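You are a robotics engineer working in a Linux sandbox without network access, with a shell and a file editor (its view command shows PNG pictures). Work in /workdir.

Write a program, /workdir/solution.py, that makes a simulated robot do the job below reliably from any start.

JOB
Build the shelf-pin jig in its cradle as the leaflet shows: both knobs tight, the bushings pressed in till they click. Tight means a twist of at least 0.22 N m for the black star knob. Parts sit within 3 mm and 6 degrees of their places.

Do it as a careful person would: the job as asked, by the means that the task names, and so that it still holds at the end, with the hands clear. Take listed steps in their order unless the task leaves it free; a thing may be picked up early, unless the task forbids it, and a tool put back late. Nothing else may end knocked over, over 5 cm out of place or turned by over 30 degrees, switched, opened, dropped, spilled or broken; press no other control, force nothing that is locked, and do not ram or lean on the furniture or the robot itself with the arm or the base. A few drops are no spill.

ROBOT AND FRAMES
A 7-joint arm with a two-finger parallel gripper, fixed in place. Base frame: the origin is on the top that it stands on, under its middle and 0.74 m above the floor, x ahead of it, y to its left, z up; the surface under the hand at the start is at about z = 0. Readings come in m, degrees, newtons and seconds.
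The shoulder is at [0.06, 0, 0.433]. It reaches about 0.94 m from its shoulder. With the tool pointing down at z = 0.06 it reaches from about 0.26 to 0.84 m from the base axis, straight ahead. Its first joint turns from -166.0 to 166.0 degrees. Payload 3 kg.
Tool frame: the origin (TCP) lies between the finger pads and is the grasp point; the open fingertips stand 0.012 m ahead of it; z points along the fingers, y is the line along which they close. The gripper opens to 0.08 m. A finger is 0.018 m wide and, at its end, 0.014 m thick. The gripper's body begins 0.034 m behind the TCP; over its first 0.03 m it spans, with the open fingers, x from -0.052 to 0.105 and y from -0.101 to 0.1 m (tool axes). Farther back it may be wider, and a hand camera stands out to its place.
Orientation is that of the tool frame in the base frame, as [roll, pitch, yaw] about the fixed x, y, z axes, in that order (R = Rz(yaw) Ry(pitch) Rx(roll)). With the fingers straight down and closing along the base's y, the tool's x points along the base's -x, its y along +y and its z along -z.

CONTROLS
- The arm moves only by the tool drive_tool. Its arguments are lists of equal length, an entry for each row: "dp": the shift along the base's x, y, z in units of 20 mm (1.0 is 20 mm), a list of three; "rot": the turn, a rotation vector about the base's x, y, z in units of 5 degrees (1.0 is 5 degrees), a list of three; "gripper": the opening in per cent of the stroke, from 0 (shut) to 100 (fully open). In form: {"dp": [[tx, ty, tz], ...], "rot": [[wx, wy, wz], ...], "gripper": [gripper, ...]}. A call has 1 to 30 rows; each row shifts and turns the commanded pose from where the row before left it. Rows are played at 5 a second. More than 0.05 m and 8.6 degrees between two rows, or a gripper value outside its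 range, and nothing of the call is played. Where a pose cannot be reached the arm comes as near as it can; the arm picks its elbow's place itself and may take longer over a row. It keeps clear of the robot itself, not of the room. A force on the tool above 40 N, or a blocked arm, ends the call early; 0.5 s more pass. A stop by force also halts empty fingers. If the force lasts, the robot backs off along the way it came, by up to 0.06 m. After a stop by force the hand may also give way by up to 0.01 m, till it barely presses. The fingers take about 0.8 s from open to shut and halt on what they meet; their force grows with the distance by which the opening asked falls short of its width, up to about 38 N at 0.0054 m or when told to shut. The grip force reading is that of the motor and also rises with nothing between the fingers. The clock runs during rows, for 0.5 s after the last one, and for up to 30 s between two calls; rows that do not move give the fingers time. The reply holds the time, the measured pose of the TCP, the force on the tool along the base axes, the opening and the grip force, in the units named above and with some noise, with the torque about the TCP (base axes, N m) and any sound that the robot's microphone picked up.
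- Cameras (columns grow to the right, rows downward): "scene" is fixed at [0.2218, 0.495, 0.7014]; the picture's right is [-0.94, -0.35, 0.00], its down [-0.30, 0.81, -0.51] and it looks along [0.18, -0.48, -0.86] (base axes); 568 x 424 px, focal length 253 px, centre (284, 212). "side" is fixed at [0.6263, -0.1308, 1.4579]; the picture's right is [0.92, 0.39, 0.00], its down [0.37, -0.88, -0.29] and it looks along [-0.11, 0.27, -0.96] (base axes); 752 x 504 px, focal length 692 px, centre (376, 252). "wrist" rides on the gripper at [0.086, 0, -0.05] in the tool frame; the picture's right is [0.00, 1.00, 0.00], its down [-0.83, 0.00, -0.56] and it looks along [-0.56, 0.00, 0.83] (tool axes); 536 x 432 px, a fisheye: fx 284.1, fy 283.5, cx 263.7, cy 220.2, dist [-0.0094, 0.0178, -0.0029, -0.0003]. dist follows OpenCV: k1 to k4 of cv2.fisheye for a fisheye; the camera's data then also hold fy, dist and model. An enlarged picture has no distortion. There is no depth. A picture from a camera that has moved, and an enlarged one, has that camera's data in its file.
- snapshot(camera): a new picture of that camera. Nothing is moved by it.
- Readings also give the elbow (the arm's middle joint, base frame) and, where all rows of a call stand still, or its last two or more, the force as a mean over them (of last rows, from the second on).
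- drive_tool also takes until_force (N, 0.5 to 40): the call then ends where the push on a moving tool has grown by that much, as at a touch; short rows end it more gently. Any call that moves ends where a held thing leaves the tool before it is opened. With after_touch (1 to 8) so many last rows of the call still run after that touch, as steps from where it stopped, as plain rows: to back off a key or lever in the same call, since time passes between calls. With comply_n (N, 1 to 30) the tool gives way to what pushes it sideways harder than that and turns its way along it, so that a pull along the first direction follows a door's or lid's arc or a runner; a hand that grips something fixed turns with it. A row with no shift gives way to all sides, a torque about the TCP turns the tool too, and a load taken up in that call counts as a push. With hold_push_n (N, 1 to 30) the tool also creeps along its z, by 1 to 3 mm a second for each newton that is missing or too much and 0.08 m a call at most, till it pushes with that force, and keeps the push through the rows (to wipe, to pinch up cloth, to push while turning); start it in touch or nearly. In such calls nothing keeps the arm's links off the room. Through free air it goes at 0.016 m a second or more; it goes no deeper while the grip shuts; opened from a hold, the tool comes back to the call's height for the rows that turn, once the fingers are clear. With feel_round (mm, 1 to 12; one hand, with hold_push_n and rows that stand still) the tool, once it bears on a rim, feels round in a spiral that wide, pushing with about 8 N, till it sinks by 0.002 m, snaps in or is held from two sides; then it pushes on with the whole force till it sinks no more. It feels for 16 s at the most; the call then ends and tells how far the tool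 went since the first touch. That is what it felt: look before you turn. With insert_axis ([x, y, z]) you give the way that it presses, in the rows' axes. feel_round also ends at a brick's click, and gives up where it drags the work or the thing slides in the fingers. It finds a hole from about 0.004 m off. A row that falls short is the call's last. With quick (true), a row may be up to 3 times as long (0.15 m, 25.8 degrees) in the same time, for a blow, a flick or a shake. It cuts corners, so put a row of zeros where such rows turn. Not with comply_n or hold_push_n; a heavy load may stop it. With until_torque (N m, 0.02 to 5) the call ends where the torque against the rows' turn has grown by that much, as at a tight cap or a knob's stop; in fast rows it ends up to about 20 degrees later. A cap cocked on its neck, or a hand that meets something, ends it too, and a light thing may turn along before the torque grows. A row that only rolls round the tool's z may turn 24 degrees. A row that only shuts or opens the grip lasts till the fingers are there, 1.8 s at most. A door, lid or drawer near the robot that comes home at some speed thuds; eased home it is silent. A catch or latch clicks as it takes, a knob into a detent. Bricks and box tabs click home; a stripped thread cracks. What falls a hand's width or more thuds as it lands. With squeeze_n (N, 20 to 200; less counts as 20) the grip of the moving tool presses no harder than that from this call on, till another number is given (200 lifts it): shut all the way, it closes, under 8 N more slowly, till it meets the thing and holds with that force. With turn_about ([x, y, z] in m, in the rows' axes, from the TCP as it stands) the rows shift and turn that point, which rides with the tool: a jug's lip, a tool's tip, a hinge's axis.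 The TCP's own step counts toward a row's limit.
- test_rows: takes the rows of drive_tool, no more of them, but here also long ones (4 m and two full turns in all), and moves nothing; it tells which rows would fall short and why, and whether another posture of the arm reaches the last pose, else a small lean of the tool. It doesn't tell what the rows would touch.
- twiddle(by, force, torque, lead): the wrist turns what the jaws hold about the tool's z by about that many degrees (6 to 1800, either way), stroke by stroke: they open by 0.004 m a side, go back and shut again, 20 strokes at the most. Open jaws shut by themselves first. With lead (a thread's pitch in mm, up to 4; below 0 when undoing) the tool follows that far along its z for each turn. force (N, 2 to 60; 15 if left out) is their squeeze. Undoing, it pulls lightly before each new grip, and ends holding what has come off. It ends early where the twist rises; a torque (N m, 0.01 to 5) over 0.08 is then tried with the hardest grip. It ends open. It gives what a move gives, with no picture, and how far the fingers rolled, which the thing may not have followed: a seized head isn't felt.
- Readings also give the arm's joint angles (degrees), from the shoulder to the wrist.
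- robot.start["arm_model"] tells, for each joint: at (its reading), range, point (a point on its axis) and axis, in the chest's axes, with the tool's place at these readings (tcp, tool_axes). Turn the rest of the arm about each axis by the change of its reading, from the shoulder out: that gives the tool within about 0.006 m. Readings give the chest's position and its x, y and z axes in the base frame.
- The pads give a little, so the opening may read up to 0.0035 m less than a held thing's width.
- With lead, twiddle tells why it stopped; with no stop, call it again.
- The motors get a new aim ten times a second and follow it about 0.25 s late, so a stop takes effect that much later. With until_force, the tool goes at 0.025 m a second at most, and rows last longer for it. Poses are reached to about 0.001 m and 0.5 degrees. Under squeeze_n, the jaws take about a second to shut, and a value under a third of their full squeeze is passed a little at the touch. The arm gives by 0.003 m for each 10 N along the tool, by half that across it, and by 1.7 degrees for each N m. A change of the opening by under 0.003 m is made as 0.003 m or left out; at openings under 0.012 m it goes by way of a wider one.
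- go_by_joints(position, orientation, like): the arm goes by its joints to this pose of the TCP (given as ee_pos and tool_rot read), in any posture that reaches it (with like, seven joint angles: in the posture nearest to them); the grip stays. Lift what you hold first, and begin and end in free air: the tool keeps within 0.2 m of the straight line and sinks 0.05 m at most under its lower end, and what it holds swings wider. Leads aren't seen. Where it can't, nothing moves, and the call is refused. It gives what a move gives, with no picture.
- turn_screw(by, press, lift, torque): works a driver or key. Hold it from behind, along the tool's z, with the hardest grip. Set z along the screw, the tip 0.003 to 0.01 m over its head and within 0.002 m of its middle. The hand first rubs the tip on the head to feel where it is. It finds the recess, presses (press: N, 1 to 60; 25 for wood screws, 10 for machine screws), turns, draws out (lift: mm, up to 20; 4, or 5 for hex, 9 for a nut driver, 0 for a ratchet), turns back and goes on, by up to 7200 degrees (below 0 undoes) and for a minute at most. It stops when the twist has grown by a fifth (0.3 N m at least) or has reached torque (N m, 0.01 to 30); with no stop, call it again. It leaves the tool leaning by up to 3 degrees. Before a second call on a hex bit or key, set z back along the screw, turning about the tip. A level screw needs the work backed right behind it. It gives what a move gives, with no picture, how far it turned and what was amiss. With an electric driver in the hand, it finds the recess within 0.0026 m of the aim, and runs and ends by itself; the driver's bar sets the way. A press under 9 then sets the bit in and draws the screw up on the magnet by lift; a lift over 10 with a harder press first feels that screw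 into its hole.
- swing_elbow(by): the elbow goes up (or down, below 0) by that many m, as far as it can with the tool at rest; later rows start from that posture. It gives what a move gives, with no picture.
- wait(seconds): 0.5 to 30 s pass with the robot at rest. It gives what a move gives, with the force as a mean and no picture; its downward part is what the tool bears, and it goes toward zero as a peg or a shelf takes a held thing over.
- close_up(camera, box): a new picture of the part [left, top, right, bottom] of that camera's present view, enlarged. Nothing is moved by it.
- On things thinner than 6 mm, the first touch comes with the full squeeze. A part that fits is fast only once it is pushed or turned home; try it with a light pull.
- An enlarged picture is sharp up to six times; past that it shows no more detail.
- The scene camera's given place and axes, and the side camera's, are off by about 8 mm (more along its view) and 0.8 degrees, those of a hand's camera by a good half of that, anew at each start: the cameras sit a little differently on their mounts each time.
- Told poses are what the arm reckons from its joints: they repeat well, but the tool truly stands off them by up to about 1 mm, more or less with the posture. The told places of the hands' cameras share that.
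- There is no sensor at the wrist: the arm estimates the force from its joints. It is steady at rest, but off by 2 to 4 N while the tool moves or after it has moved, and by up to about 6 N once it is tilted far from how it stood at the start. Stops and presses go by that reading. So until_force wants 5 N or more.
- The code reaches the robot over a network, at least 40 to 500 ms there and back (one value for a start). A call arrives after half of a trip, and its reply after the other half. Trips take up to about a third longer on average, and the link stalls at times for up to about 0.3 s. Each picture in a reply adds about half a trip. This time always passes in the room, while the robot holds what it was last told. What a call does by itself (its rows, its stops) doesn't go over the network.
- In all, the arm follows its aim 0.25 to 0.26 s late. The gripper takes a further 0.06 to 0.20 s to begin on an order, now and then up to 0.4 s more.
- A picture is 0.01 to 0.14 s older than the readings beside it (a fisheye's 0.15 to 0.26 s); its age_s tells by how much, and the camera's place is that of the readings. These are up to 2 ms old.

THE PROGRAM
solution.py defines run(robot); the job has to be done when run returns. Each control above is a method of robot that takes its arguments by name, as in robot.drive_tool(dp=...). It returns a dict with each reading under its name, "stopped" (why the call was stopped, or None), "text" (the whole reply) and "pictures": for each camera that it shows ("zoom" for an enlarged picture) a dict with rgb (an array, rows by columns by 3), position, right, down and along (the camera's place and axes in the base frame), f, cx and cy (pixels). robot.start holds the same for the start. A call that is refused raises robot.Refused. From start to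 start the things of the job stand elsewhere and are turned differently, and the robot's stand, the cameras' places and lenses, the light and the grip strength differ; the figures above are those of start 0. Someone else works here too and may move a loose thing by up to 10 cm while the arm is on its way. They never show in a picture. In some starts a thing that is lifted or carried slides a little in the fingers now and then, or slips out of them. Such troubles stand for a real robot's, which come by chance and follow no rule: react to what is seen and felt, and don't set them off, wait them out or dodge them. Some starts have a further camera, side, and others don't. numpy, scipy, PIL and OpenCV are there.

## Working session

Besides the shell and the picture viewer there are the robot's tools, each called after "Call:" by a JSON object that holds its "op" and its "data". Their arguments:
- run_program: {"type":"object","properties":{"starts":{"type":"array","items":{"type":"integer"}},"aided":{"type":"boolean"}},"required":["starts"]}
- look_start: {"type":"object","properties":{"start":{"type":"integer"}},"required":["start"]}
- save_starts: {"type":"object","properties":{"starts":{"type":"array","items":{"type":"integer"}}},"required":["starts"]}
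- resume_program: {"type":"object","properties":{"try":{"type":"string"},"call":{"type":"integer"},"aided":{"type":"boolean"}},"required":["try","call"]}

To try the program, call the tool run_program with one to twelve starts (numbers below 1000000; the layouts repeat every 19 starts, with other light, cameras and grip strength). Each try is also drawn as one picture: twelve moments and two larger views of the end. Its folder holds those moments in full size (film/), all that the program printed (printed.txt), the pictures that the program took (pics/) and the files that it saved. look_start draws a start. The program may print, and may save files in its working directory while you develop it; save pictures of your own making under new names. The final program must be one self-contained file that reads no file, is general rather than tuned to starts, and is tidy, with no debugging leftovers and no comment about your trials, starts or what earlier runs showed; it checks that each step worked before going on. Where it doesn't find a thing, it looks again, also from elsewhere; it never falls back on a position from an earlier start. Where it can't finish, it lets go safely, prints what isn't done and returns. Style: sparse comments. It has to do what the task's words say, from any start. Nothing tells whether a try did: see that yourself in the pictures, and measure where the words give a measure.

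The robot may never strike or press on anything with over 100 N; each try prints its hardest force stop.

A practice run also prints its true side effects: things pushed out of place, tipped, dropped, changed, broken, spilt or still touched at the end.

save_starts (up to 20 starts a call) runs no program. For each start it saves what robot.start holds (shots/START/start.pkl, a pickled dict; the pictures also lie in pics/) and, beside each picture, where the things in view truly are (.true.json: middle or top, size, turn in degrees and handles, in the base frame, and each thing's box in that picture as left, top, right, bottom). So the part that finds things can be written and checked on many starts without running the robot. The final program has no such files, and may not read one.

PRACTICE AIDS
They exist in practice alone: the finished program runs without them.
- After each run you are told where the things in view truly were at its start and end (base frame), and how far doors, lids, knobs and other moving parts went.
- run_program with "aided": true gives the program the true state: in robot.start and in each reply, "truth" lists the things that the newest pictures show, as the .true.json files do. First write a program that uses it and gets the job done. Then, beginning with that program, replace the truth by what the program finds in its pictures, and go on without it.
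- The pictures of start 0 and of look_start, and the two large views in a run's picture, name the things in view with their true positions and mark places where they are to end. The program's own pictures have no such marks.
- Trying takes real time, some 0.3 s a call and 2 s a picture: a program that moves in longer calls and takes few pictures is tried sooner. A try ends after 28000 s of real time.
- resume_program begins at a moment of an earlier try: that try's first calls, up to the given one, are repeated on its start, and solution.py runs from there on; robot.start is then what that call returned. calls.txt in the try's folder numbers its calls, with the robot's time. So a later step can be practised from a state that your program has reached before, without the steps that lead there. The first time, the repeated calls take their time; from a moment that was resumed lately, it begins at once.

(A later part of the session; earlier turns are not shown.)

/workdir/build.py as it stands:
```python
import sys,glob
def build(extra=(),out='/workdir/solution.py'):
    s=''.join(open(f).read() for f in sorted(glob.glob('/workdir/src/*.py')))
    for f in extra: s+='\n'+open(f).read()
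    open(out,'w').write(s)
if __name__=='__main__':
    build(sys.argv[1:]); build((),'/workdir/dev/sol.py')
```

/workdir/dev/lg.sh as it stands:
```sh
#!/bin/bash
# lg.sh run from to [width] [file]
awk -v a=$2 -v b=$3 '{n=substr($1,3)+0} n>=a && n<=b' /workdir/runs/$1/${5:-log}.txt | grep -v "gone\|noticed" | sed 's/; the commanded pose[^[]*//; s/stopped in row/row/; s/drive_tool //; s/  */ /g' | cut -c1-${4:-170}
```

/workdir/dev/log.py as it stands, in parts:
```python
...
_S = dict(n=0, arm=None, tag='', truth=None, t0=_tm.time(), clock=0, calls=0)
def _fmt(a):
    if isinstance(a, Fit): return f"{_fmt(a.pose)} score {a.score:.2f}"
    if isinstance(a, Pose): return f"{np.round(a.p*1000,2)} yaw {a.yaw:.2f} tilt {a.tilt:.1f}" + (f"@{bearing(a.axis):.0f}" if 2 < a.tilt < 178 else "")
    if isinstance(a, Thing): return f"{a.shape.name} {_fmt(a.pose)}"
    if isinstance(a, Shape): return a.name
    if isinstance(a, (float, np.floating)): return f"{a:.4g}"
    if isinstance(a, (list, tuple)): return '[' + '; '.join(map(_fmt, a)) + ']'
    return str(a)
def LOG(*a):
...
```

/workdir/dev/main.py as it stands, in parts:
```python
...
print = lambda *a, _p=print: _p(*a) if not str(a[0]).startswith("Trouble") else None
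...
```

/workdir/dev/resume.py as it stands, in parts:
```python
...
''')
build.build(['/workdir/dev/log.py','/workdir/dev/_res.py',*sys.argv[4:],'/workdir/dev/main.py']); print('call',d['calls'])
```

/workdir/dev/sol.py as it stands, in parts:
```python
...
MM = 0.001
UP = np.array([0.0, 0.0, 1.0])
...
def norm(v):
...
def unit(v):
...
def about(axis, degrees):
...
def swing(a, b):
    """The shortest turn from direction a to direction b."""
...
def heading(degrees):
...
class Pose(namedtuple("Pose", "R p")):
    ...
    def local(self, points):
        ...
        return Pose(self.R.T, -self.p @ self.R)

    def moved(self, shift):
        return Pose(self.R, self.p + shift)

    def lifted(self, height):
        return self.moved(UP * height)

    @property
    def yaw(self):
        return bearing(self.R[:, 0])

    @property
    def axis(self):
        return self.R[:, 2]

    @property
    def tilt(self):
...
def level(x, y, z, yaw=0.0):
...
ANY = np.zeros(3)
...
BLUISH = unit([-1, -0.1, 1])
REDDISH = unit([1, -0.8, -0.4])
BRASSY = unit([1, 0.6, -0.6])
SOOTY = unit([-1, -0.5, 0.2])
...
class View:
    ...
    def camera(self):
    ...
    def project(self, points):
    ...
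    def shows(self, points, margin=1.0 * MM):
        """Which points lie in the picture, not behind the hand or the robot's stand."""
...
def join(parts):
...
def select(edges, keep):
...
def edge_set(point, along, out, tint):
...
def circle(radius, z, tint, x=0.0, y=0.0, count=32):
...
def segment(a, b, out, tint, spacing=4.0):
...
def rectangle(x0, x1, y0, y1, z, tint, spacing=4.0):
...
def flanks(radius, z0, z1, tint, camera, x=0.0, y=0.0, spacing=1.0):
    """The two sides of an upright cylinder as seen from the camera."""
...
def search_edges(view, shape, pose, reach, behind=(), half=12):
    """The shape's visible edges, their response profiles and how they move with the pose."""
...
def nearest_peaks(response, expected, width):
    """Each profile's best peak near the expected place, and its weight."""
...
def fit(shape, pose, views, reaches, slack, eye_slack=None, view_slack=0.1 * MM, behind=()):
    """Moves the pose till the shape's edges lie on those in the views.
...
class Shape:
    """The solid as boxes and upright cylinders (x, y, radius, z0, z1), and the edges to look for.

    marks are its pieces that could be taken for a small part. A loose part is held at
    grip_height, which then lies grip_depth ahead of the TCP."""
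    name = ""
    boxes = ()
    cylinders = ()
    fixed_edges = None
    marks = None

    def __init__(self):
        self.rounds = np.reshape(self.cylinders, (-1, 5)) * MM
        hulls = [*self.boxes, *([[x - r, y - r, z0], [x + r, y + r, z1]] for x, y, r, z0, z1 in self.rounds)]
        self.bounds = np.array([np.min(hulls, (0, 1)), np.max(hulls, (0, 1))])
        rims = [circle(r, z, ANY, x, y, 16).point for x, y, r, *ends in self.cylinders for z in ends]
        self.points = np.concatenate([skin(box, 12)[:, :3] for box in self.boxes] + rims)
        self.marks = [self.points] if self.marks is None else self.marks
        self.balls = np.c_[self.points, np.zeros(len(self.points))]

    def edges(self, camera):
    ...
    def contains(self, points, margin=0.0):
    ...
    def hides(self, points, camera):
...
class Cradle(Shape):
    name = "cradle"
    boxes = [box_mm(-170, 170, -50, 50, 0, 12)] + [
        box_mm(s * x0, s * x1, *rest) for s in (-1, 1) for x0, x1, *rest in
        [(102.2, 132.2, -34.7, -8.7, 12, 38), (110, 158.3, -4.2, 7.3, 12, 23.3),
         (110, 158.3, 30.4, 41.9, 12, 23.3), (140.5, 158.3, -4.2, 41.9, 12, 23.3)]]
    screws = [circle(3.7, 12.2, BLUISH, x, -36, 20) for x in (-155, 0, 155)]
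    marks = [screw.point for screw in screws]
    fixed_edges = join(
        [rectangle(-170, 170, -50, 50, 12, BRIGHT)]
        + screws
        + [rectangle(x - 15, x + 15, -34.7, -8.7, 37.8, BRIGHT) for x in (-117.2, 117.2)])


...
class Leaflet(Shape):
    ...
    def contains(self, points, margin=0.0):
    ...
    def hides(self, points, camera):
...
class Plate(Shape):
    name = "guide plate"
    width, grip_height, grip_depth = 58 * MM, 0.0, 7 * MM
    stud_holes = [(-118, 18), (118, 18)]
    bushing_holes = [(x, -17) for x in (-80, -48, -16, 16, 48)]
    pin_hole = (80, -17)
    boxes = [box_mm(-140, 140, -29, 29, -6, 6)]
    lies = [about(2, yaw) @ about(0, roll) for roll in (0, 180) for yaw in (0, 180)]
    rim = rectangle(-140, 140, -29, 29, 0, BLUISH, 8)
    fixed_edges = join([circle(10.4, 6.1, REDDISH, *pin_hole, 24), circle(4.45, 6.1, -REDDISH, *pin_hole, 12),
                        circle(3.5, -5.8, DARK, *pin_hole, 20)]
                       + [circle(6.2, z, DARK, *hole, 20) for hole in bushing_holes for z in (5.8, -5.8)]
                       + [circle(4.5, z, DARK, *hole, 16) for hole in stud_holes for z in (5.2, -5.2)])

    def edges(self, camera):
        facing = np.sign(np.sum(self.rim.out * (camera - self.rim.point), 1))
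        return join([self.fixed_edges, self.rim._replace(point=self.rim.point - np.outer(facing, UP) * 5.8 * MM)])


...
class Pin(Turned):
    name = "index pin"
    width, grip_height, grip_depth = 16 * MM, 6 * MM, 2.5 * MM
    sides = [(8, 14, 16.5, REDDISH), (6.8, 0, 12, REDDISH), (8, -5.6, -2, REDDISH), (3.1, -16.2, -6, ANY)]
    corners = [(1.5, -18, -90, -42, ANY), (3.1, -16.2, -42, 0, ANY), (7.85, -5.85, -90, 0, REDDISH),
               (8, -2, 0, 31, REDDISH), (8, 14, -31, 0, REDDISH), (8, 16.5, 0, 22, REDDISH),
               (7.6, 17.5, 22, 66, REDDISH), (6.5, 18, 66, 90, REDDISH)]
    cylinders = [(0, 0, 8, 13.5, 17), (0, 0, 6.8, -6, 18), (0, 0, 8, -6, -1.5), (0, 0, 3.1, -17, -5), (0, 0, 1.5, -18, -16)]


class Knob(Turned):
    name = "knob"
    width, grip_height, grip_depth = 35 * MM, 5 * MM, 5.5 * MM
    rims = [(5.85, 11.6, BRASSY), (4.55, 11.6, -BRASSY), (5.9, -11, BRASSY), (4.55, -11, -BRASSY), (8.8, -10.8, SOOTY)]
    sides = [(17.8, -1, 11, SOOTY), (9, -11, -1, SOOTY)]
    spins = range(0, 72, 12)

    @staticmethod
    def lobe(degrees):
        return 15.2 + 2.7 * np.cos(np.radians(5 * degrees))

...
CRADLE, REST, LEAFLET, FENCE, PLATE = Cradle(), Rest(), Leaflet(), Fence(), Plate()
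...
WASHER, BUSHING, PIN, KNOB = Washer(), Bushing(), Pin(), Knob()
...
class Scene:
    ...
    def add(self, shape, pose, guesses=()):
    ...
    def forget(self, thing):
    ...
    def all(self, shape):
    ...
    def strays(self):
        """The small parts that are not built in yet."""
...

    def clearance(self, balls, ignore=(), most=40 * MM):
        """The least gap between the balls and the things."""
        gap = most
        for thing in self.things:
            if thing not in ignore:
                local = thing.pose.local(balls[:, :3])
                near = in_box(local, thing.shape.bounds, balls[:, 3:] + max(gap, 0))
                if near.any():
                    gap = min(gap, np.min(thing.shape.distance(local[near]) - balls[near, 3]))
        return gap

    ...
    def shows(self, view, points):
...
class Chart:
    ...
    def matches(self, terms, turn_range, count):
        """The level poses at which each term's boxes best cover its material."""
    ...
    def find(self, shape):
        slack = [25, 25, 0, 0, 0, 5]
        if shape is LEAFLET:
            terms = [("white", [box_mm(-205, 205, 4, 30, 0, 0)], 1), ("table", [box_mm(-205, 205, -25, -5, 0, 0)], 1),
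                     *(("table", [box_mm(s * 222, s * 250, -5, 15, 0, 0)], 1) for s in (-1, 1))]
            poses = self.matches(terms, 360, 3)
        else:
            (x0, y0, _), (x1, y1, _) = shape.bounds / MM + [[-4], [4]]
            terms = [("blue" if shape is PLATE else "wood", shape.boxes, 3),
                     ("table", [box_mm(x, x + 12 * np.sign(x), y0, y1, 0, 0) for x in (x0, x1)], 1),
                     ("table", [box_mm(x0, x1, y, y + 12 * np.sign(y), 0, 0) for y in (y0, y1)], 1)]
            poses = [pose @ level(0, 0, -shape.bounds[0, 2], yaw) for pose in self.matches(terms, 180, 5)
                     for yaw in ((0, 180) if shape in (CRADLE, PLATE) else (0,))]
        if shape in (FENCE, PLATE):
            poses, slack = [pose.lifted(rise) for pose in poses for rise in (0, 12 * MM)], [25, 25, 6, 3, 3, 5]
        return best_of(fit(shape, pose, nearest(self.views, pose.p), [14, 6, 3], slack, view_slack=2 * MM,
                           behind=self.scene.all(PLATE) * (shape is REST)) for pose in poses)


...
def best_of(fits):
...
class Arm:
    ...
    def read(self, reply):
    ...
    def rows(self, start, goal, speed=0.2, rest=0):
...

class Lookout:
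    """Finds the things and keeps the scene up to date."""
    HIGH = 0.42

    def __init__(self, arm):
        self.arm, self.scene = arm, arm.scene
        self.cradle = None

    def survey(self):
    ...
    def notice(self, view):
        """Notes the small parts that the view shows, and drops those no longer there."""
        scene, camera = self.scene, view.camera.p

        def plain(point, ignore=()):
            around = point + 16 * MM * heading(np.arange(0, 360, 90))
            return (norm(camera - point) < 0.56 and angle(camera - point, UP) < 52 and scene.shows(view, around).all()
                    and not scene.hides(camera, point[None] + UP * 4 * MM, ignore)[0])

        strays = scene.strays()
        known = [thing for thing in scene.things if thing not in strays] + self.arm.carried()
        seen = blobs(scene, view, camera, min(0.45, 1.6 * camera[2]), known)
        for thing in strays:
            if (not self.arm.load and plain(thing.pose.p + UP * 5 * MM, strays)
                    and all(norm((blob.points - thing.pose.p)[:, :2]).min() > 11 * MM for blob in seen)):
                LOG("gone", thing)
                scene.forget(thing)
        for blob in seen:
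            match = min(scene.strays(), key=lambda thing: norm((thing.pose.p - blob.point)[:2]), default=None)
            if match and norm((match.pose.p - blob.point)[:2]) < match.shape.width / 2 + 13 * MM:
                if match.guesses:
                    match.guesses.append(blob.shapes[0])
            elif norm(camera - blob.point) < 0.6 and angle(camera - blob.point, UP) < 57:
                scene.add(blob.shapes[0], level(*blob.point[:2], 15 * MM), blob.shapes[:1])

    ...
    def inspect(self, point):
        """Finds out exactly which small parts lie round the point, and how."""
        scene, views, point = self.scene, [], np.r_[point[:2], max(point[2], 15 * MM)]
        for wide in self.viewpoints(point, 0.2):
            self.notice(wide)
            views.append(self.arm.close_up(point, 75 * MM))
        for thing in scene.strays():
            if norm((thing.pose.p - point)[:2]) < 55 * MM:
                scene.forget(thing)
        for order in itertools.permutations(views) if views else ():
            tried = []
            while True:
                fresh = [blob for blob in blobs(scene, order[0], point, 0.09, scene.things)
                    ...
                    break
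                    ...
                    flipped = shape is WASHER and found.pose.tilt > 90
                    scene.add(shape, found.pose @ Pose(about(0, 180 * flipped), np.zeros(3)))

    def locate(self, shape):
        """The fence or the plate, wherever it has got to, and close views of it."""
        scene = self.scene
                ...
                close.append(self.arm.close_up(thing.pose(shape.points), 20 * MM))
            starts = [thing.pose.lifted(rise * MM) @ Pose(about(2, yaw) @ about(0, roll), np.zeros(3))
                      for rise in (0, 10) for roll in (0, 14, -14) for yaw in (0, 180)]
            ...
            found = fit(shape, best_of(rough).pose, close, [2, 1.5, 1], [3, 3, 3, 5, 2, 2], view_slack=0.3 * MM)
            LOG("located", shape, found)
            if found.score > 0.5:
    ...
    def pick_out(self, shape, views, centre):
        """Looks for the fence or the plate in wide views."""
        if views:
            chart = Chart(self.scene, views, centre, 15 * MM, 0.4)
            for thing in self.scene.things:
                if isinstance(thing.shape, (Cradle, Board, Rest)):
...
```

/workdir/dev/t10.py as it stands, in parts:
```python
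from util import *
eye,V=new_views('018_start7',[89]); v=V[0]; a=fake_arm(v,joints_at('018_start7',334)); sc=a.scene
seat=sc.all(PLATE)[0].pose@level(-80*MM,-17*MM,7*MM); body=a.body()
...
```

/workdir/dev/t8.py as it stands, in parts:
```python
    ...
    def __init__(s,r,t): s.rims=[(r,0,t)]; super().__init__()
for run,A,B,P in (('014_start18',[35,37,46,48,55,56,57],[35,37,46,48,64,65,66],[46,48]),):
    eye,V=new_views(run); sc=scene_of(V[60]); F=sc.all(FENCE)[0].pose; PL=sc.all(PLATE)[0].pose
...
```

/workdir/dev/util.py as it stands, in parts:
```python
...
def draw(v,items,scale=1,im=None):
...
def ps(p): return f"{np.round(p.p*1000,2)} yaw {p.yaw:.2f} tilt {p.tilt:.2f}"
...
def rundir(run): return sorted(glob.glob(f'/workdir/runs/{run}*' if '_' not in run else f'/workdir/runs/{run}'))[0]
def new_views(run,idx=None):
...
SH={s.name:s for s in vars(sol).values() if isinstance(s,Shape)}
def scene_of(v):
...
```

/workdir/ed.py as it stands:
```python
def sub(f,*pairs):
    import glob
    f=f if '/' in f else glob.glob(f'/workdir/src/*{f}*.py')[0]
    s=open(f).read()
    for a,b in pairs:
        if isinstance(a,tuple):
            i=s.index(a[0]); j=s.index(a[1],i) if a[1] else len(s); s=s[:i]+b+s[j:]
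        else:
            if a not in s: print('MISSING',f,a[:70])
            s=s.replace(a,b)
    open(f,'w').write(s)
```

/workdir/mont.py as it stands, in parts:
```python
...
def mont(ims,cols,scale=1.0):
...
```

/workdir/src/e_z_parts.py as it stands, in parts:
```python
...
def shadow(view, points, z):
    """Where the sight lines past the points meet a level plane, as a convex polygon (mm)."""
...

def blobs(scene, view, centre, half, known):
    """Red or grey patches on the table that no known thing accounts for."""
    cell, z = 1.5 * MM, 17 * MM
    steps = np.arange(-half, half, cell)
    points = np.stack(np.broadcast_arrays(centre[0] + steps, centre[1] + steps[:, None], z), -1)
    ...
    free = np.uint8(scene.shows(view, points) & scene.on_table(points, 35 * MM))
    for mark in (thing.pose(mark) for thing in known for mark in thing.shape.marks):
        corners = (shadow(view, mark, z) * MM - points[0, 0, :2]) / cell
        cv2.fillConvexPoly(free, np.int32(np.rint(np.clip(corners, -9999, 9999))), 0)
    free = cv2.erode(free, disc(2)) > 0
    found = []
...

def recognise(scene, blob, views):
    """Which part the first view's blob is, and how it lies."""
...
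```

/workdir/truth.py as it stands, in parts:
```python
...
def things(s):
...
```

```bash
cd /workdir; cat > e1.py <<'E'
from ed import sub
sub('d_shapes',
(("    sides = [(8, 14, 16.5, REDDISH)","\n\nclass Knob"),'''    sides = [(7.95, 14.5, 16.5, REDDISH), (6.8, 0, 12, REDDISH), (8, -5, -2.2, REDDISH), (3.1, -16, -5, ANY)]
    corners = [(1.75, -17.7, -90, -42, ANY), (3.1, -16.05, -42, 0, ANY), (7.93, -5.05, -90, 0, REDDISH),
               (8, -2.2, 0, 31, REDDISH), (7.9, 14.6, -31, 0, REDDISH), (7.9, 16.4, 0, 22, REDDISH),
               (7.4, 17.5, 22, 66, REDDISH), (6.6, 17.9, 66, 90, REDDISH)]
    cylinders = [(0, 0, 8, 14, 16.8), (0, 0, 6.8, -5, 18), (0, 0, 8, -5, -1.8), (0, 0, 3.1, -16.4, -4),
                 (0, 0, 1.7, -18, -16)]
'''),
("    lies = [about(2, yaw) @ about(0, roll) for roll in (0, 180) for yaw in (0, 180)]\n",
 '''    lies = [about(2, yaw) @ about(0, roll) for roll in (0, 180) for yaw in (0, 180)]
'''),
("    marks = None\n\n","    marks = None\n    lies = [np.eye(3)]\n\n"),
("    marks = [screw.point for screw in screws]\n","    marks = [screw.point for screw in screws]\n    lies = [about(2, yaw) for yaw in (0, 180)]\n"),
("marks are its pieces that could be taken for a small part. A loose part is held at\n    grip_height, which then lies grip_depth ahead of the TCP.",
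 "marks are its pieces that could be taken for a small part, and lies the turns that leave its\n    footprint much the same. A loose part is held at grip_height, which then is grip_depth ahead of the TCP."))
sub('a_geometry',
("    @property\n    def yaw(self):",'''    def turned(self, axes):
        return Pose(self.R @ axes, self.p)

    @property
    def yaw(self):'''))
sub('e_scene',
('''            poses = [pose @ level(0, 0, -shape.bounds[0, 2], yaw) for pose in self.matches(terms, 180, 5)
                     for yaw in ((0, 180) if shape in (CRADLE, PLATE) else (0,))]''',
'''            poses = [pose.lifted(-shape.bounds[0, 2]).turned(lie)
                     for pose in self.matches(terms, 180, 5) for lie in shape.lies]'''))
sub('g_survey',
("found.pose @ Pose(about(0, 180 * flipped), np.zeros(3))","found.pose.turned(about(0, 180 * flipped))"),
(("            starts = [thing.pose.lifted(rise","            LOG(\"located\""),'''            found = settle(thing, close)
'''),
("class Lookout:",'''def settle(thing, views):
    """How exactly the fence or the plate lies, whichever side is up."""
    shape, pose = thing.shape, thing.pose

    def best_near(starts, reaches, slack):
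        return best_of(fit(shape, start, views, reaches, slack, view_slack=0.4 * MM) for start in starts)

    flat = Pose(swing(pose.axis, UP) @ pose.R if pose.tilt < 30 else about(2, pose.yaw), pose.p)
    starts = [flat.lifted(rise * MM).turned(about(0, roll) @ lie)
              for rise, roll in ((0, 0), (12, 0), (5, 16), (5, -16)) for lie in shape.lies]
    pose = best_near([pose, *starts], [14, 7, 4, 2], [20, 20, 10, 8, 4, 4]).pose
    starts = [pose.turned(lie) for lie in shape.lies]
    return best_near(starts, [5, 3, 2, 1.5, 1], [4, 4, 4, 5, 5, 2])


class Lookout:'''))
E
python3 e1.py; cd dev; cat > t13.py <<'E'
from util import *
import time
for run,idx,sh in (('018_start5',[23,25],FENCE),('018_start5',[30,32],FENCE),('018_start5',[34,36],PLATE),('018_start5',[43,45],PLATE),('018_start5',[52,54],PLATE),('018_start5',[59,61],PLATE),('018_start0',[44,46],FENCE),('018_start0',[51,53],FENCE),('018_start0',[55,57],PLATE),('018_start0',[77,79],PLATE)):
    eye,V=new_views(run,idx); t=scene_of(V[-1]).all(sh)[0]; t0=time.time(); f=settle(t,V)
    print(run,idx,ps(f.pose),round(f.score,2),np.round([fit(sh,f.pose.turned(l),V,[5,3,2,1.5,1],[4,4,4,5,5,2],view_slack=.4*MM).score for l in sh.lies],2),round(time.time()-t0,1))
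E
python3 t13.py
```

```text
018_start5 [23, 25] [394.15  54.97  13.12] yaw 48.01 tilt 0.18 0.75 [0.75 0.32 0.51] 0.6
018_start5 [30, 32] [345.92  93.    25.25] yaw 50.57 tilt 0.12 0.72 [0.72 0.31 0.59] 0.6
018_start5 [34, 36] [ 186.13 -244.02   18.47] yaw -52.13 tilt 0.26 0.86 [0.86 0.33 0.18 0.61] 0.6
018_start5 [43, 45] [ 119.82 -299.46    6.67] yaw -52.61 tilt 179.53 0.8 [0.8  0.13 0.29 0.66] 0.7
018_start5 [52, 54] [ 116.17 -301.22    6.74] yaw -54.71 tilt 179.31 0.79 [0.8  0.15 0.3  0.67] 0.7
018_start5 [59, 61] [332.93 104.09  44.25] yaw 50.66 tilt 179.77 0.77 [0.77 0.18 0.3  0.6 ] 0.7
018_start0 [44, 46] [487.45  86.65  13.72] yaw 20.26 tilt 0.40 0.79 [0.79 0.42 0.45] 0.6
018_start0 [51, 53] [425.13 287.84  25.82] yaw -179.09 tilt 0.29 0.77 [0.77 0.48 0.25] 0.6
018_start0 [55, 57] [791.5  352.24  19.09] yaw 104.73 tilt 0.64 0.86 [0.86 0.29 0.18 0.65] 0.7
018_start0 [77, 79] [424.94 270.12  44.56] yaw 1.25 tilt 0.12 0.8 [0.8  0.29 0.14 0.58] 0.7
```

```bash
cd /workdir/dev; cat > t14.py <<'E'
from util import *
eye,V=new_views('018_start0',[55]); v=V[0]; p=settle(scene_of(v).all(PLATE)[0],V).pose
x,y=np.meshgrid(np.arange(-150,150,.25),np.arange(40,-40,-.25))
im=cv2.remap(v.rgb[:,:,::-1],np.float32(v.project(p(np.stack([x,y,x*0+6],-1)*MM))),None,cv2.INTER_CUBIC).copy()
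for k in range(0,300,10): im[::4,k*4]=255
for k in range(0,80,10): im[k*4,::4]=255
cv2.imwrite('/workdir/m1.png',im)
E
python3 t14.py
```

```text
(no output)
```

View /workdir/m1.png

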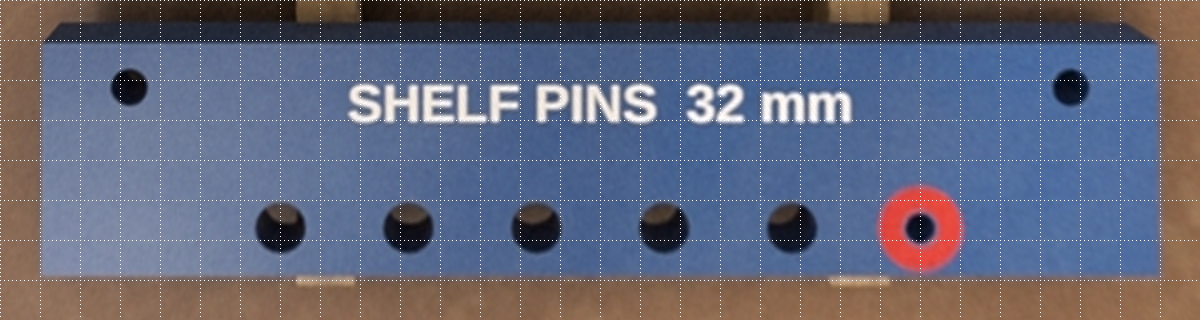

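```bash
cd /workdir; cat > e1.py <<'E'
from ed import sub
sub('d_shapes',
("    rim = rectangle(-140, 140, -29, 29, 0, BLUISH, 8)\n",'''    rim = rectangle(-140, 140, -29, 29, 0, BLUISH, 8)
    face_marks = ([rectangle(-62, 62, 11, 17, 6, ANY).point, circle(8.5, 6, ANY, *pin_hole).point]
                  + [circle(3, 6, ANY, *hole).point for hole in stud_holes + bushing_holes])
'''))
sub('e_z_parts',
(("def blobs(","    steps = np.arange(-half, half, cell)"),'''def blobs(scene, view, centre, half, known, plate=None):
    """Red or grey patches on the table, or on the plate, that no known thing accounts for."""
    cell, z = 1.5 * MM, plate.pose.p[2] + 14 * MM if plate else 17 * MM
'''),
('''    for mark in (thing.pose(mark) for thing in known for mark in thing.shape.marks):
        corners = (shadow(view, mark, z) * MM - points[0, 0, :2]) / cell
        cv2.fillConvexPoly(free, np.int32(np.rint(np.clip(corners, -9999, 9999))), 0)
''','''    if plate:
        free &= PLATE.contains(plate.pose.local(points), 14 * MM)
    for thing in known:
        for mark in PLATE.face_marks if thing is plate else thing.shape.marks:
            corners = (shadow(view, thing.pose(mark), z) * MM - points[0, 0, :2]) / cell
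            cv2.fillConvexPoly(free, np.int32(np.rint(np.clip(corners, -9999, 9999))), 0)
'''),
("def recognise(","def recognise("),
)
s=open('src/e_z_parts.py').read().rstrip('\n')+'''


def make_out(scene, views, point):
    """Adds the small parts that close views show round the point to the scene."""
    for order, plate in itertools.product(itertools.permutations(views), [None, *scene.all(PLATE)]):
        tried = []
        while fresh := [blob for blob in blobs(scene, order[0], point, 0.09, scene.things, plate)
                        if norm((blob.point - point)[:2]) < 62 * MM and all(norm(blob.point - p) > 6 * MM for p in tried)]:
            tried.append(fresh[0].point)
            shape, found = recognise(scene, fresh[0], order)
            LOG("  recognised", shape, found, fresh[0].shapes, "on plate" * bool(plate))
            if found.score > 0.42:
                scene.add(shape, found.pose.turned(about(0, 180 * (shape is WASHER and found.pose.tilt > 90))))

'''
open('src/e_z_parts.py','w').write(s)
sub('g_survey',
(("        for order in itertools.permutations(views) if","\n    def locate"),'''        if views:
            make_out(scene, views, point)
'''),
('''            if (not self.arm.load and plain(thing.pose.p + UP * 5 * MM, strays)
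''','''            if (not self.arm.load and not scene.on_plate(thing) and plain(thing.pose.p + UP * 5 * MM, strays)
'''))
sub('e_scene',
("    def clearance(self",'''    def on_plate(self, thing):
        return any(PLATE.contains(plate.pose.local(thing.pose.p) * [1, 1, 0.2], 5 * MM) for plate in self.all(PLATE))

    def clearance(self'''))
E
python3 e1.py; cd dev; cat >> util.py <<'E'
_src=open('/workdir/dev/log.py').read(); exec(_src[_src.index('def _fmt'):_src.index('def LOG')])
sol.LOG=lambda *a: print(' '.join(map(_fmt,a)))
E
cat > t15.py <<'E'
# t15.py run i,j : replays an inspection
from util import *
import time
eye,V=new_views(sys.argv[1],[int(k) for k in sys.argv[2].split(',')]); sc=scene_of(V[-1])
A=np.zeros((3,3));b=np.zeros(3)
for v in V:
    M=np.eye(3)-np.outer(v.camera.axis,v.camera.axis); A+=M; b+=M@v.camera.p
A[2,2]+=1e-4; b[2]+=1.5e-6; p=np.linalg.solve(A,b); print(p/MM)
for t in sc.strays():
    if norm((t.pose.p-p)[:2])<.055: sc.forget(t)
n=len(sc.things); t0=time.time(); make_out(sc,V,p); print(round(time.time()-t0,1),'s')
cv2.imwrite('/workdir/m1.png',mont([draw(v,[(t.shape,t.pose) for t in sc.things[n:]],1.4) for v in V],2))
E
python3 t15.py 018_start0 209,211; grep -n "recognised\|TROUBLE" ../runs/018_start5/log.txt | tail -22 | cut -c1-130
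```

```text
[506.31 253.5   87.96]
  recognised index pin [492.92 253.3   60.03] yaw 68.78 tilt 51.3@179 score 0.58 [index pin] on plate
0.6 s
15:[c57 84s v19]   recognised knob [373.17 148.86  24.24] yaw 130.94 tilt 0.8 score 0.66 [knob; bushing]
44:[c134 181s v38] TROUBLE the guide plate slipped out of the fingers
52:[c162 214s v47] TROUBLE the hand is caught
53:[c163 216s v47] TROUBLE the guide plate slipped out of the fingers
71:[c226 290s v66]   recognised washer [ 288.79 -165.28   29.28] yaw 47.98 tilt 0.1 score 0.77 [washer; bushing]
72:[c226 290s v66]   recognised washer [ 329.92 -201.92   29.25] yaw 107.95 tilt 0.1 score 0.77 [washer; bushing]
85:[c263 335s v76]   recognised washer [ 329.51 -202.5    29.14] yaw 143.35 tilt 1.5 score 0.72 [washer; bushing]
101:[c300 389s v86]   recognised knob [275.85 151.37  10.55] yaw -178.63 tilt 1.1 score 0.67 [knob; bushing]
119:[c339 609s v96]   recognised knob [319.06 538.19  11.64] yaw -24.34 tilt 0.8 score 0.67 [knob; bushing]
140:[c384 859s v106]   recognised bushing [456.65  36.99  10.04] yaw 139.37 tilt 0.2 score 0.72 [washer; bushing]
156:[c407 916s v111] TROUBLE the bushing did not go in
160:[c417 924s v114] TROUBLE the bushing has turned in the fingers
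162:[c436 947s v119]   recognised bushing [320.21 538.61   9.96] yaw 33.93 tilt 0.5 score 0.69 [bushing; knob; washer]
178:[c459 1004s v124] TROUBLE the bushing did not go in
190:[c473 1048s v127] TROUBLE the bushing did not go in
202:[c487 1093s v130] TROUBLE the bushing did not go in
214:[c501 1138s v133] TROUBLE the bushing did not go in
226:[c515 1182s v136] TROUBLE the bushing did not go in
```

View /workdir/m1.png

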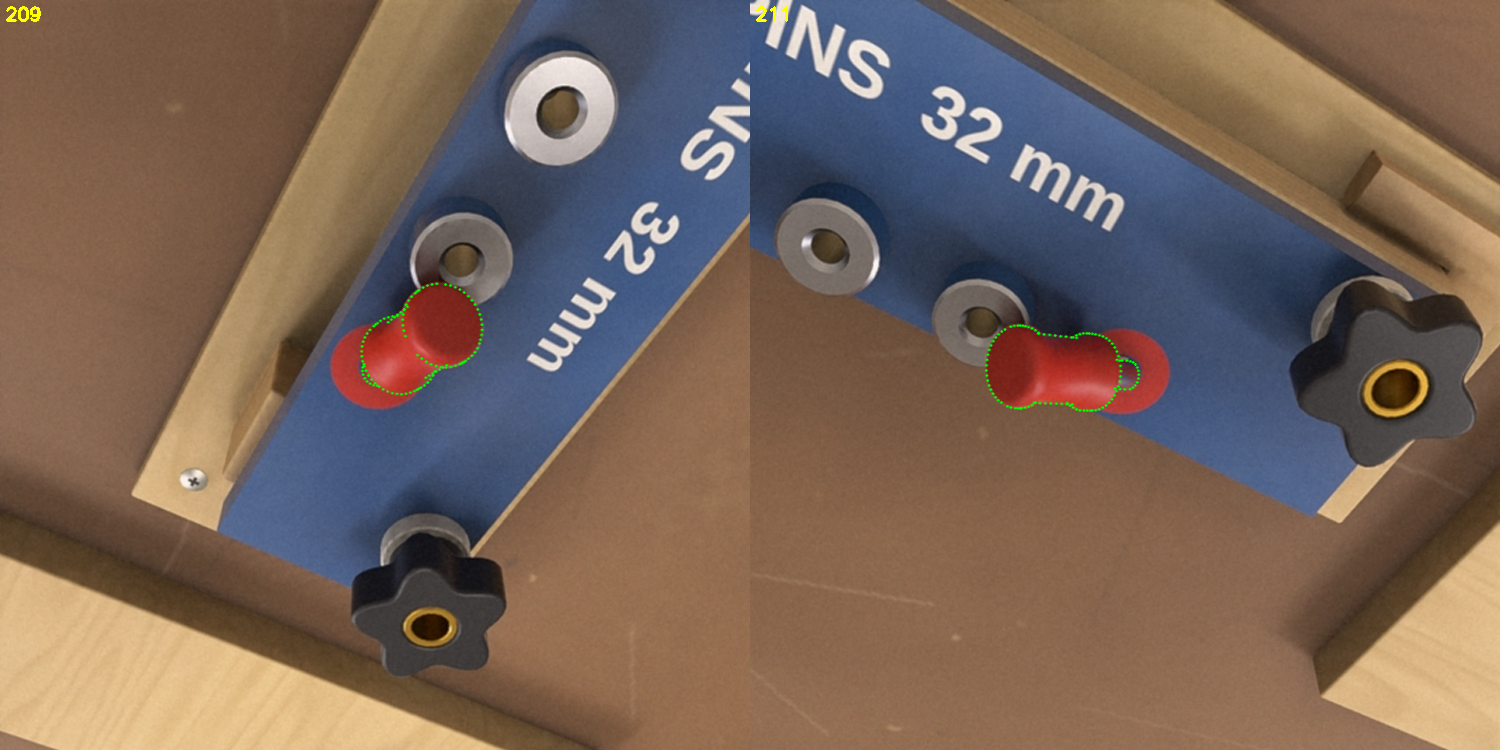

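```bash
cd /workdir; dev/lg.sh 018_start0 356 363 140; dev/lg.sh 018_start0 392 403 140; dev/lg.sh 018_start0 411 430 140; cd dev; python3 sv.py 018_start0 112,113,114 3 0.6
```

```text
[c358 546s v107] aim [-0.03 0.62 0.65]
[c361 547s v109] in hand [0.27 0.63 9.93] yaw 44.41 tilt 176.5@-24 score 0.53 [ 0.06 -0.03 -1. ] 33.6
[c361 547s v109] target [-0.68 0.48 0.01] 0.4895
[c362 549s v109] aim [ 0.25 -0.24 -0.02]
[c363 551s v109] {'until_force': 6} [306. 286.1 84.9] F [ 0. 1. -0.9] w 33.8 row 5: asked
[c363 551s v109] aim [ 0.32 -0.94 7.99]
[c395 772s v116] bring [544.38 290.88 86.84] yaw -107.18 tilt 178.3 [ 34.9 30.5 -3.5 122.2 1. 28.3 -41.7]
[c398 775s v117] aim [-0.07 -0.87 0.06]
[c401 777s v119] in hand [ 1.89 0.92 15.39] yaw -17.64 tilt 179.2 score 0.59 [ 0.01 -0. -1. ] 32.9
[c401 777s v119] target [-0.49 0.85 0.01] 0.301
[c402 778s v119] aim [ 0.11 0.36 -0.27]
[c403 780s v119] {'until_force': 6} [544.3 292.8 92.7] F [-1.7 1.6 -0.5] w 32.9 row 5: asked
[c403 780s v119] aim [ 0.21 0.26 10.33]
[c414 821s v120] confirm [-0.03 0.07 2.66] 0.09262 0.1325
[c422 829s v124] TROUBLE the knob does not sit right
[c430 838s v128] recognised knob [601.6 473.28 11.51] yaw 165.29 tilt 179.5 score 0.61 [knob; bushing]
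```

View /workdir/m1.png

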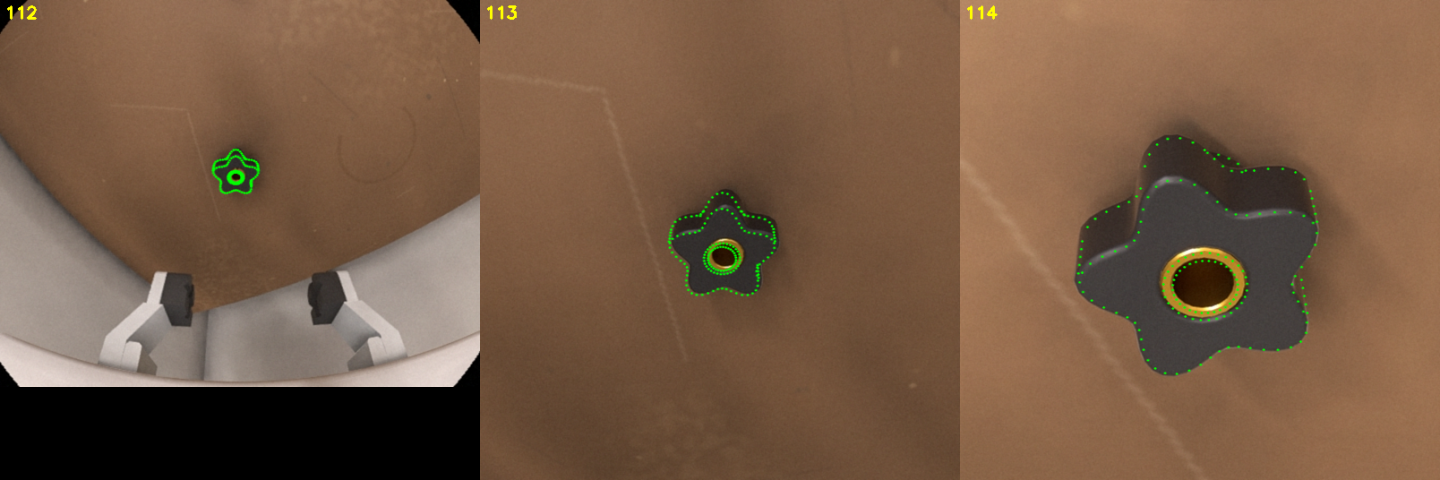

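```bash
cd /workdir/dev; python3 sv.py 018_start0 116,117,118,106,107,108 3 0.62; cat t4.py
```

```text
# tune the rims of a turned shape on fitted instances
import sys; sys.path.insert(0,'/workdir/dev')
from util import *
def tune(sh,data,fixz=(0,),rounds=4):
    rims=[list(r) for r in sh.rims]
    for it in range(rounds):
        data=[(fit(sh,p,V,[1.5,1,.7],[3,3,3,5,5,5],view_slack=0.3*MM).pose,V) for p,V in data]
        A=[[] for _ in rims]
        for p,V in data:
            for v in V:
                ax=unit(p.p-v.camera.p); q=fit(sh,p,[v],[.7],[.5,.5,.5,0,0,0]).pose; d=q.p-p.p; q=p.moved(d-ax*(d@ax))
                for k,(r,z,t) in enumerate(rims):
                    class S:
                        def visible(s,c):
                            e=circle(r,z,t,count=64); s.e=select(e,~sh.hides(e.point,c)); s.e=select(s.e,v.shows(q(s.e.point))); return s.e
                    o=S(); res=search_edges(v,o,q,0.7*MM)
                    if res is None: continue
                    place,w=nearest_peaks(res[0],np.zeros(len(res[0])),6); J=res[1][:,:3]*MM; n=norm(J)
                    A[k].append(np.c_[np.sum(J*(o.e.out@q.R.T),1)/n,J@q.axis/n,place/n,w])
        out=[]
        for k,a in enumerate(A):
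            if not a: continue
            a=np.concatenate(a); x=np.zeros(2)
            for _ in range(8):
                w=a[:,3]**2/(1+((a[:,2]-a[:,:2]@x)/.12)**2)**2; x=np.linalg.solve(a[:,:2].T@(a[:,:2]*w[:,None])+.5*np.eye(2),a[:,:2].T@(w*a[:,2]))
            rims[k][0]+=x[0]; rims[k][1]+=x[1]; out.append(f"({rims[k][0]:.2f},{rims[k][1]:.2f}|w{a[:,3].mean():.2f} n{len(a)})")
        sh.rims=rims; sh.__init__()
    print(sh.name,' '.join(out)); print('   ',[f"{p.p[2]*1000:.1f}/{p.tilt:.1f}" for p,V in data])
if __name__=='__main__':
    R=pickle.load(open('dev/parts.pkl','rb'))
    for sh in (BUSHING,KNOB,WASHER,PIN): tune(sh,[(Pose(*p),new_views(run,idx)[1]) for run,idx,n,p in R if n==sh.name])
```

View /workdir/m1.png

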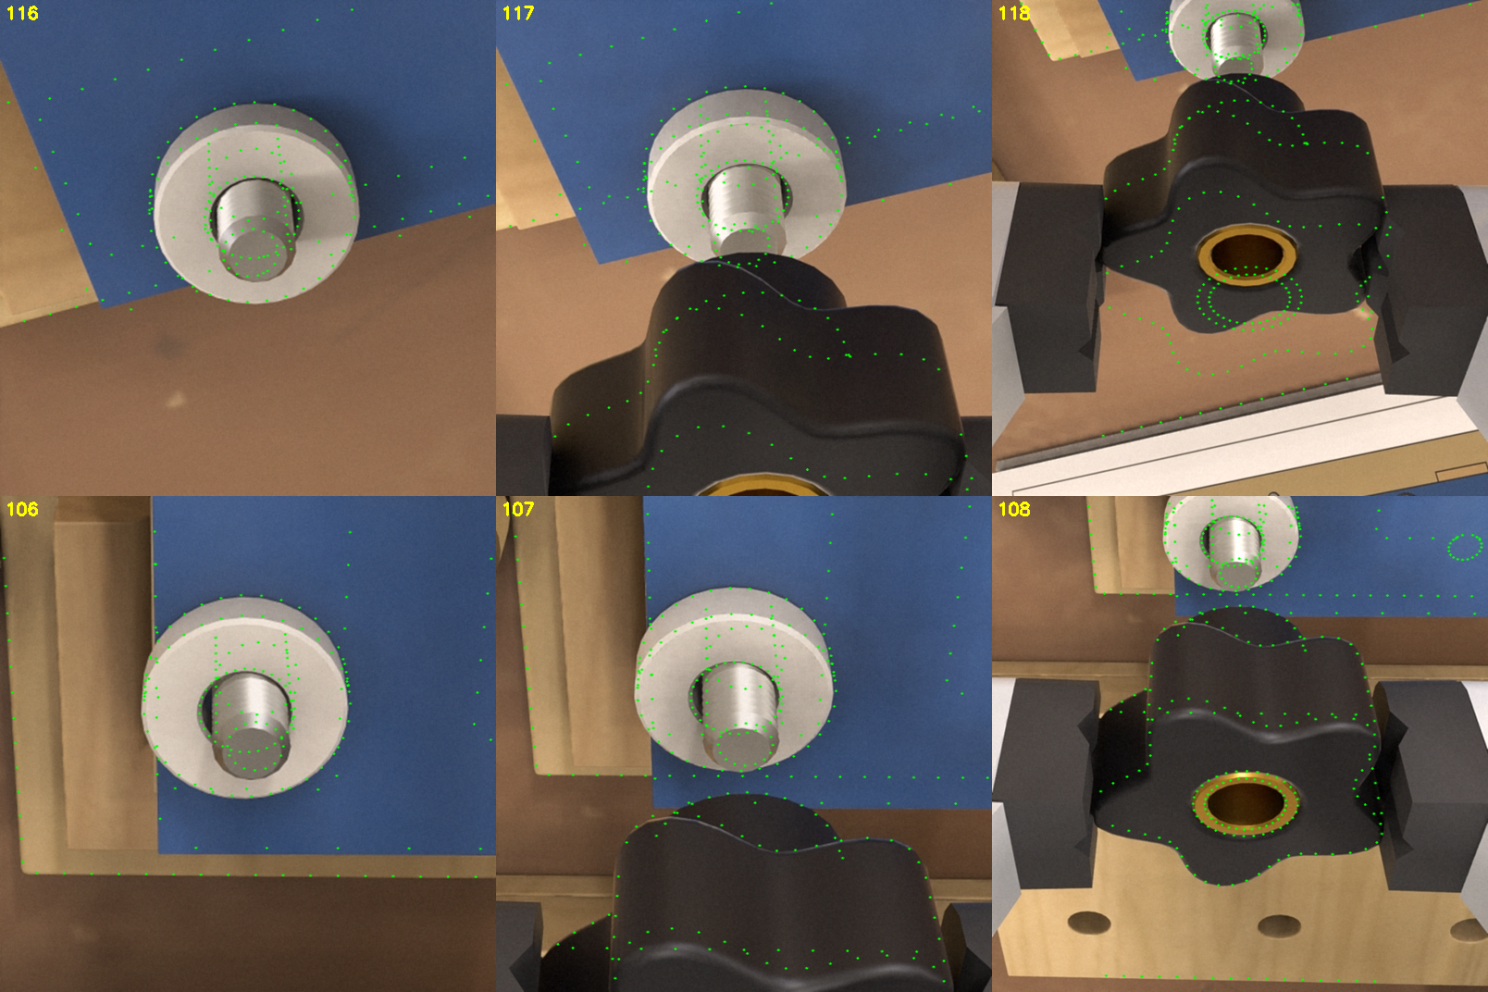

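```bash
cd /workdir/dev; cat > tune.py <<'E'
from util import *
import re
def dataset(name,runs):
    D=[]
    for run in runs:
        n=len(glob.glob(rundir(run)+'/v*.pkl'))
        for l in open(rundir(run)+'/log.txt'):
            m=re.match(r'\[c\d+ \d+s v(\d+)\] +(recognised '+name+r'|in hand) \[([^]]*)\].*score ([0-9.]+)',l)
            if not m or float(m[4])<.45: continue
            k=int(m[1]); p=np.array(m[3].split(),float)*MM
            if k>=n: continue
            nx=new_views(run,[k])[1][0]
            if m[2]=='in hand':
                if nx.d['load'] and nx.d['load'][0]==name:
                    eye,V=new_views(run,[k-1]); V[0].told=eye.told_mount; D.append([Pose(*nx.d['load'][1]),V,(run,k-1)])
            else:
                T=[t for t in scene_of(nx).all(SH[name]) if norm(t.pose.p-p)<.001]
                if T: D.append([T[0].pose,new_views(run,[k-3,k-1])[1],(run,k-1)])
    return D
class Fixed:
    def __init__(s,e): s.e=e
    def visible(s,c): return s.e
def tune(sh,groups,P,D,rounds=5,frozen=()):
    """groups(P,camera,P0)-> Edges whose selection depends on P0 only"""
    keys=[k for k in P if k not in frozen]
    sh.edges=lambda c:groups(P,c,P)
    for it in range(rounds):
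        H=np.eye(len(keys))*.5; g=np.zeros(len(keys)); sc=[]
        for d in D:
            f=fit(sh,d[0],d[1],[1.5,1,.7],[3,3,3,5,5,5],view_slack=0.3*MM*(len(d[1])>1)); d[0]=f.pose; sc.append(f.score); rows=[]
            for n,v in enumerate(d[1]):
                ax=unit(f.pose.p-v.camera.p); s=fit(sh,f.pose,[v],[.7],[.5,.5,.5,0,0,0]).pose.p-f.pose.p; q=f.pose.moved(s-ax*(s@ax)); c=q.local(v.camera.p)
                e=groups(P,c,P); keep=~sh.hides(e.point,c)&v.shows(q(e.point)); r=search_edges(v,Fixed(select(e,keep)),q,.8*MM)
                if not r: continue
                pl,w=nearest_peaks(r[0],np.zeros(len(r[0])),6); J=r[1][:,:6]*MM; k=norm(J[:,:3])
                A=np.stack([np.sum(J[:,:3]*((groups({**P,key:P[key]+.01},c,P).point-e.point)[keep]/MM/.01@q.R.T),1) for key in keys],1)
                rows.append(np.c_[A/k[:,None],J/k[:,None]*[1,1,1,60,60,60],J[:,:3]/k[:,None]*n*.1,pl/k,w])
            a=np.concatenate(rows); w=a[:,-1]**2/(1+(a[:,-2]/(.5 if it<2 else .2))**2); N=a[:,:-2].T@(a[:,:-1]*w[:,None]); m=len(keys)
            X=np.linalg.solve(N[m:,m:-1]+.05*np.eye(9),N[m:,np.r_[:m,-1]]); S=N[:m,np.r_[:m,-1]]-N[:m,m:-1]@X; H+=S[:,:-1]; g+=S[:,-1]
        for key,x in zip(keys,np.linalg.solve(H,g)): P[key]+=1.3*x
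        print(round(np.mean(sc),3),{k:round(float(x),2) for k,x in P.items()} if it in (0,rounds-1) else '')
E
cat > t16.py <<'E'
from tune import *
D=dataset('knob',['016_start18','018_start0','018_start5','018_start7','015_start18','014_start18']); print(len(D))
deg=np.arange(0,360.0,1)
def star(P):
    rim=heading(deg)*(P['m']+P['a']*np.cos(np.radians(5*deg))+P['b']*np.cos(np.radians(10*deg)))[:,None]; al=unit(np.roll(rim,-1,0)-np.roll(rim,1,0)); return rim,al,np.cross(al,UP)
def groups(P,c,P0):
    rim,al,out=star(P); rim0,_,out0=star(P0); facing=np.sum(out0*(c/MM-rim0),1)>0; L=[]
    for z,s in ((P['zt'],1),(P['zb'],-1)):
        L.append(select(edge_set((rim-.3*out+z*UP)*MM,al,unit(out+s*UP),SOOTY),(facing!=(s*(c[2]-.005)>0))&(deg%4==0)))
    L+=[segment(rim[k],rim[k]+10*UP,out[k],SOOTY,2) for k in np.flatnonzero(facing!=np.roll(facing,1)) if norm(rim0[k])>15]
    L+=[circle(P['r1'],P['z1'],BRASSY),circle(P['r2'],P['z2'],-BRASSY),circle(P['r3'],P['z3'],BRASSY),circle(P['r4'],P['z3'],-BRASSY)]
    h=circle(P['rh']-.2,P['zh'],SOOTY,count=48); L.append(select(h._replace(out=unit(h.out-UP)),(np.sum(h.out*(c-h.out*.009),1)>0)!=(c[2]<-.011)))
    L.append(flanks(P['rh'],-10,-1,SOOTY,c,spacing=1.5))
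    return join(L)
P=dict(m=15.2,a=2.7,b=0,zt=10.7,zb=-.7,r1=5.85,z1=11.3,r2=4.55,z2=11.3,r3=5.9,r4=4.55,z3=-11,rh=9,zh=-10.8)
print([round(fit(KNOB,d[0],d[1],[1.5,1,.7],[3,3,3,5,5,5],view_slack=.3*MM).score,2).item() for d in D])
tune(KNOB,groups,P,D,8,('zt',))
for d in D: print(d[2],len(d[1]),np.round(d[0].p/MM,1)[(len(d[1])-1)*2:],round(d[0].tilt,1),round(fit(KNOB,d[0],d[1],[1.5,1,.7],[3,3,3,5,5,5],view_slack=.3*MM).score,2),end=' | ')
E
python3 t16.py | sed "s/'01._start//g"
```

```text
36
[0.7, 0.58, 0.73, 0.53, 0.65, 0.53, 0.65, 0.53, 0.66, 0.53, 0.61, 0.49, 0.55, 0.71, 0.73, 0.54, 0.64, 0.54, 0.67, 0.55, 0.66, 0.51, 0.64, 0.6, 0.66, 0.52, 0.67, 0.53, 0.67, 0.61, 0.64, 0.6, 0.67, 0.59, 0.57, 0.73]
0.629 {'m': 15.36, 'a': 2.69, 'b': 0.02, 'zt': 10.7, 'zb': -1.4, 'r1': 5.93, 'z1': 10.64, 'r2': 4.31, 'z2': 10.67, 'r3': 5.88, 'r4': 4.33, 'z3': -10.74, 'rh': 9.31, 'zh': -10.73}
0.754 
0.763 
0.764 
0.764 
0.764 
0.764 
0.764 {'m': 15.46, 'a': 2.71, 'b': 0.01, 'zt': 10.7, 'zb': -1.38, 'r1': 6.01, 'z1': 10.6, 'r2': 4.3, 'z2': 10.6, 'r3': 5.91, 'r4': 4.3, 'z3': -10.45, 'rh': 9.54, 'zh': -10.6}
(18', 17) 2 [11.2] 0.1 0.83 | (18', 19) 1 [-0.2 -1.6  9.8] 179.4 0.7 | (18', 27) 2 [11.4] 0.3 0.86 | (18', 29) 1 [ 0.  -1.5  8.9] 179.6 0.76 | (0', 39) 2 [23.4] 0.6 0.85 | (0', 41) 1 [-0.5 -1.1 11.5] 179.0 0.74 | (0', 103) 2 [11.1] 0.4 0.79 | (0', 105) 1 [-0.   0.5  9.7] 179.7 0.72 | (0', 113) 2 [11.4] 0.4 0.83 | (0', 115) 1 [-0.2  1.1 11.3] 179.8 0.76 | (0', 127) 2 [11.5] 179.7 0.71 | (0', 129) 1 [-2.5 -0.6  6.2] 26.2 0.56 | (0', 134) 2 [16.3] 88.8 0.7 | (0', 136) 1 [-4.4 -0.   7.9] 118.8 0.67 | (0', 141) 2 [11.6] 0.5 0.83 | (0', 143) 1 [-0.4  1.   9.9] 179.8 0.78 | (5', 18) 2 [23.3] 0.2 0.84 | (5', 20) 1 [-1.6  0.7 11.9] 179.4 0.63 | (5', 85) 2 [11.1] 0.3 0.69 | (5', 87) 1 [ 0.3 -1.1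 10. ] 179.6 0.67 | (5', 95) 2 [10.8] 0.4 0.83 | (5', 97) 1 [-0.9 -1.4 10.3] 178.4 0.78 | (7', 18) 2 [22.4] 0.2 0.86 | (7', 20) 1 [-1.  -1.3 10.2] 178.9 0.73 | (7', 67) 2 [13.7] 54.2 0.7 | (7', 69) 1 [-5.6 -0.4 12.6] 172.6 0.79 | (7', 77) 2 [10.6] 0.3 0.81 | (7', 79) 1 [-0.5 -1.5 11.6] 179.6 0.72 | (18', 24) 2 [23.4] 0.2 0.85 | (18', 26) 1 [-0.2 -1.5 10.6] 179.8 0.75 | (18', 24) 2 [23.1] 0.4 0.85 | (18', 26) 1 [-0.7 -0.7  9.9] 179.6 0.76 | (18', 70) 2 [11.1] 0.5 0.82 | (18', 72) 1 [-0.  -0.7  9.6] 179.9 0.69 | (18', 73) 1 [ 0.2 -0.6  9.4] 179.9 0.76 | (18', 82) 2 [11.6] 0.5 0.86 | 
```

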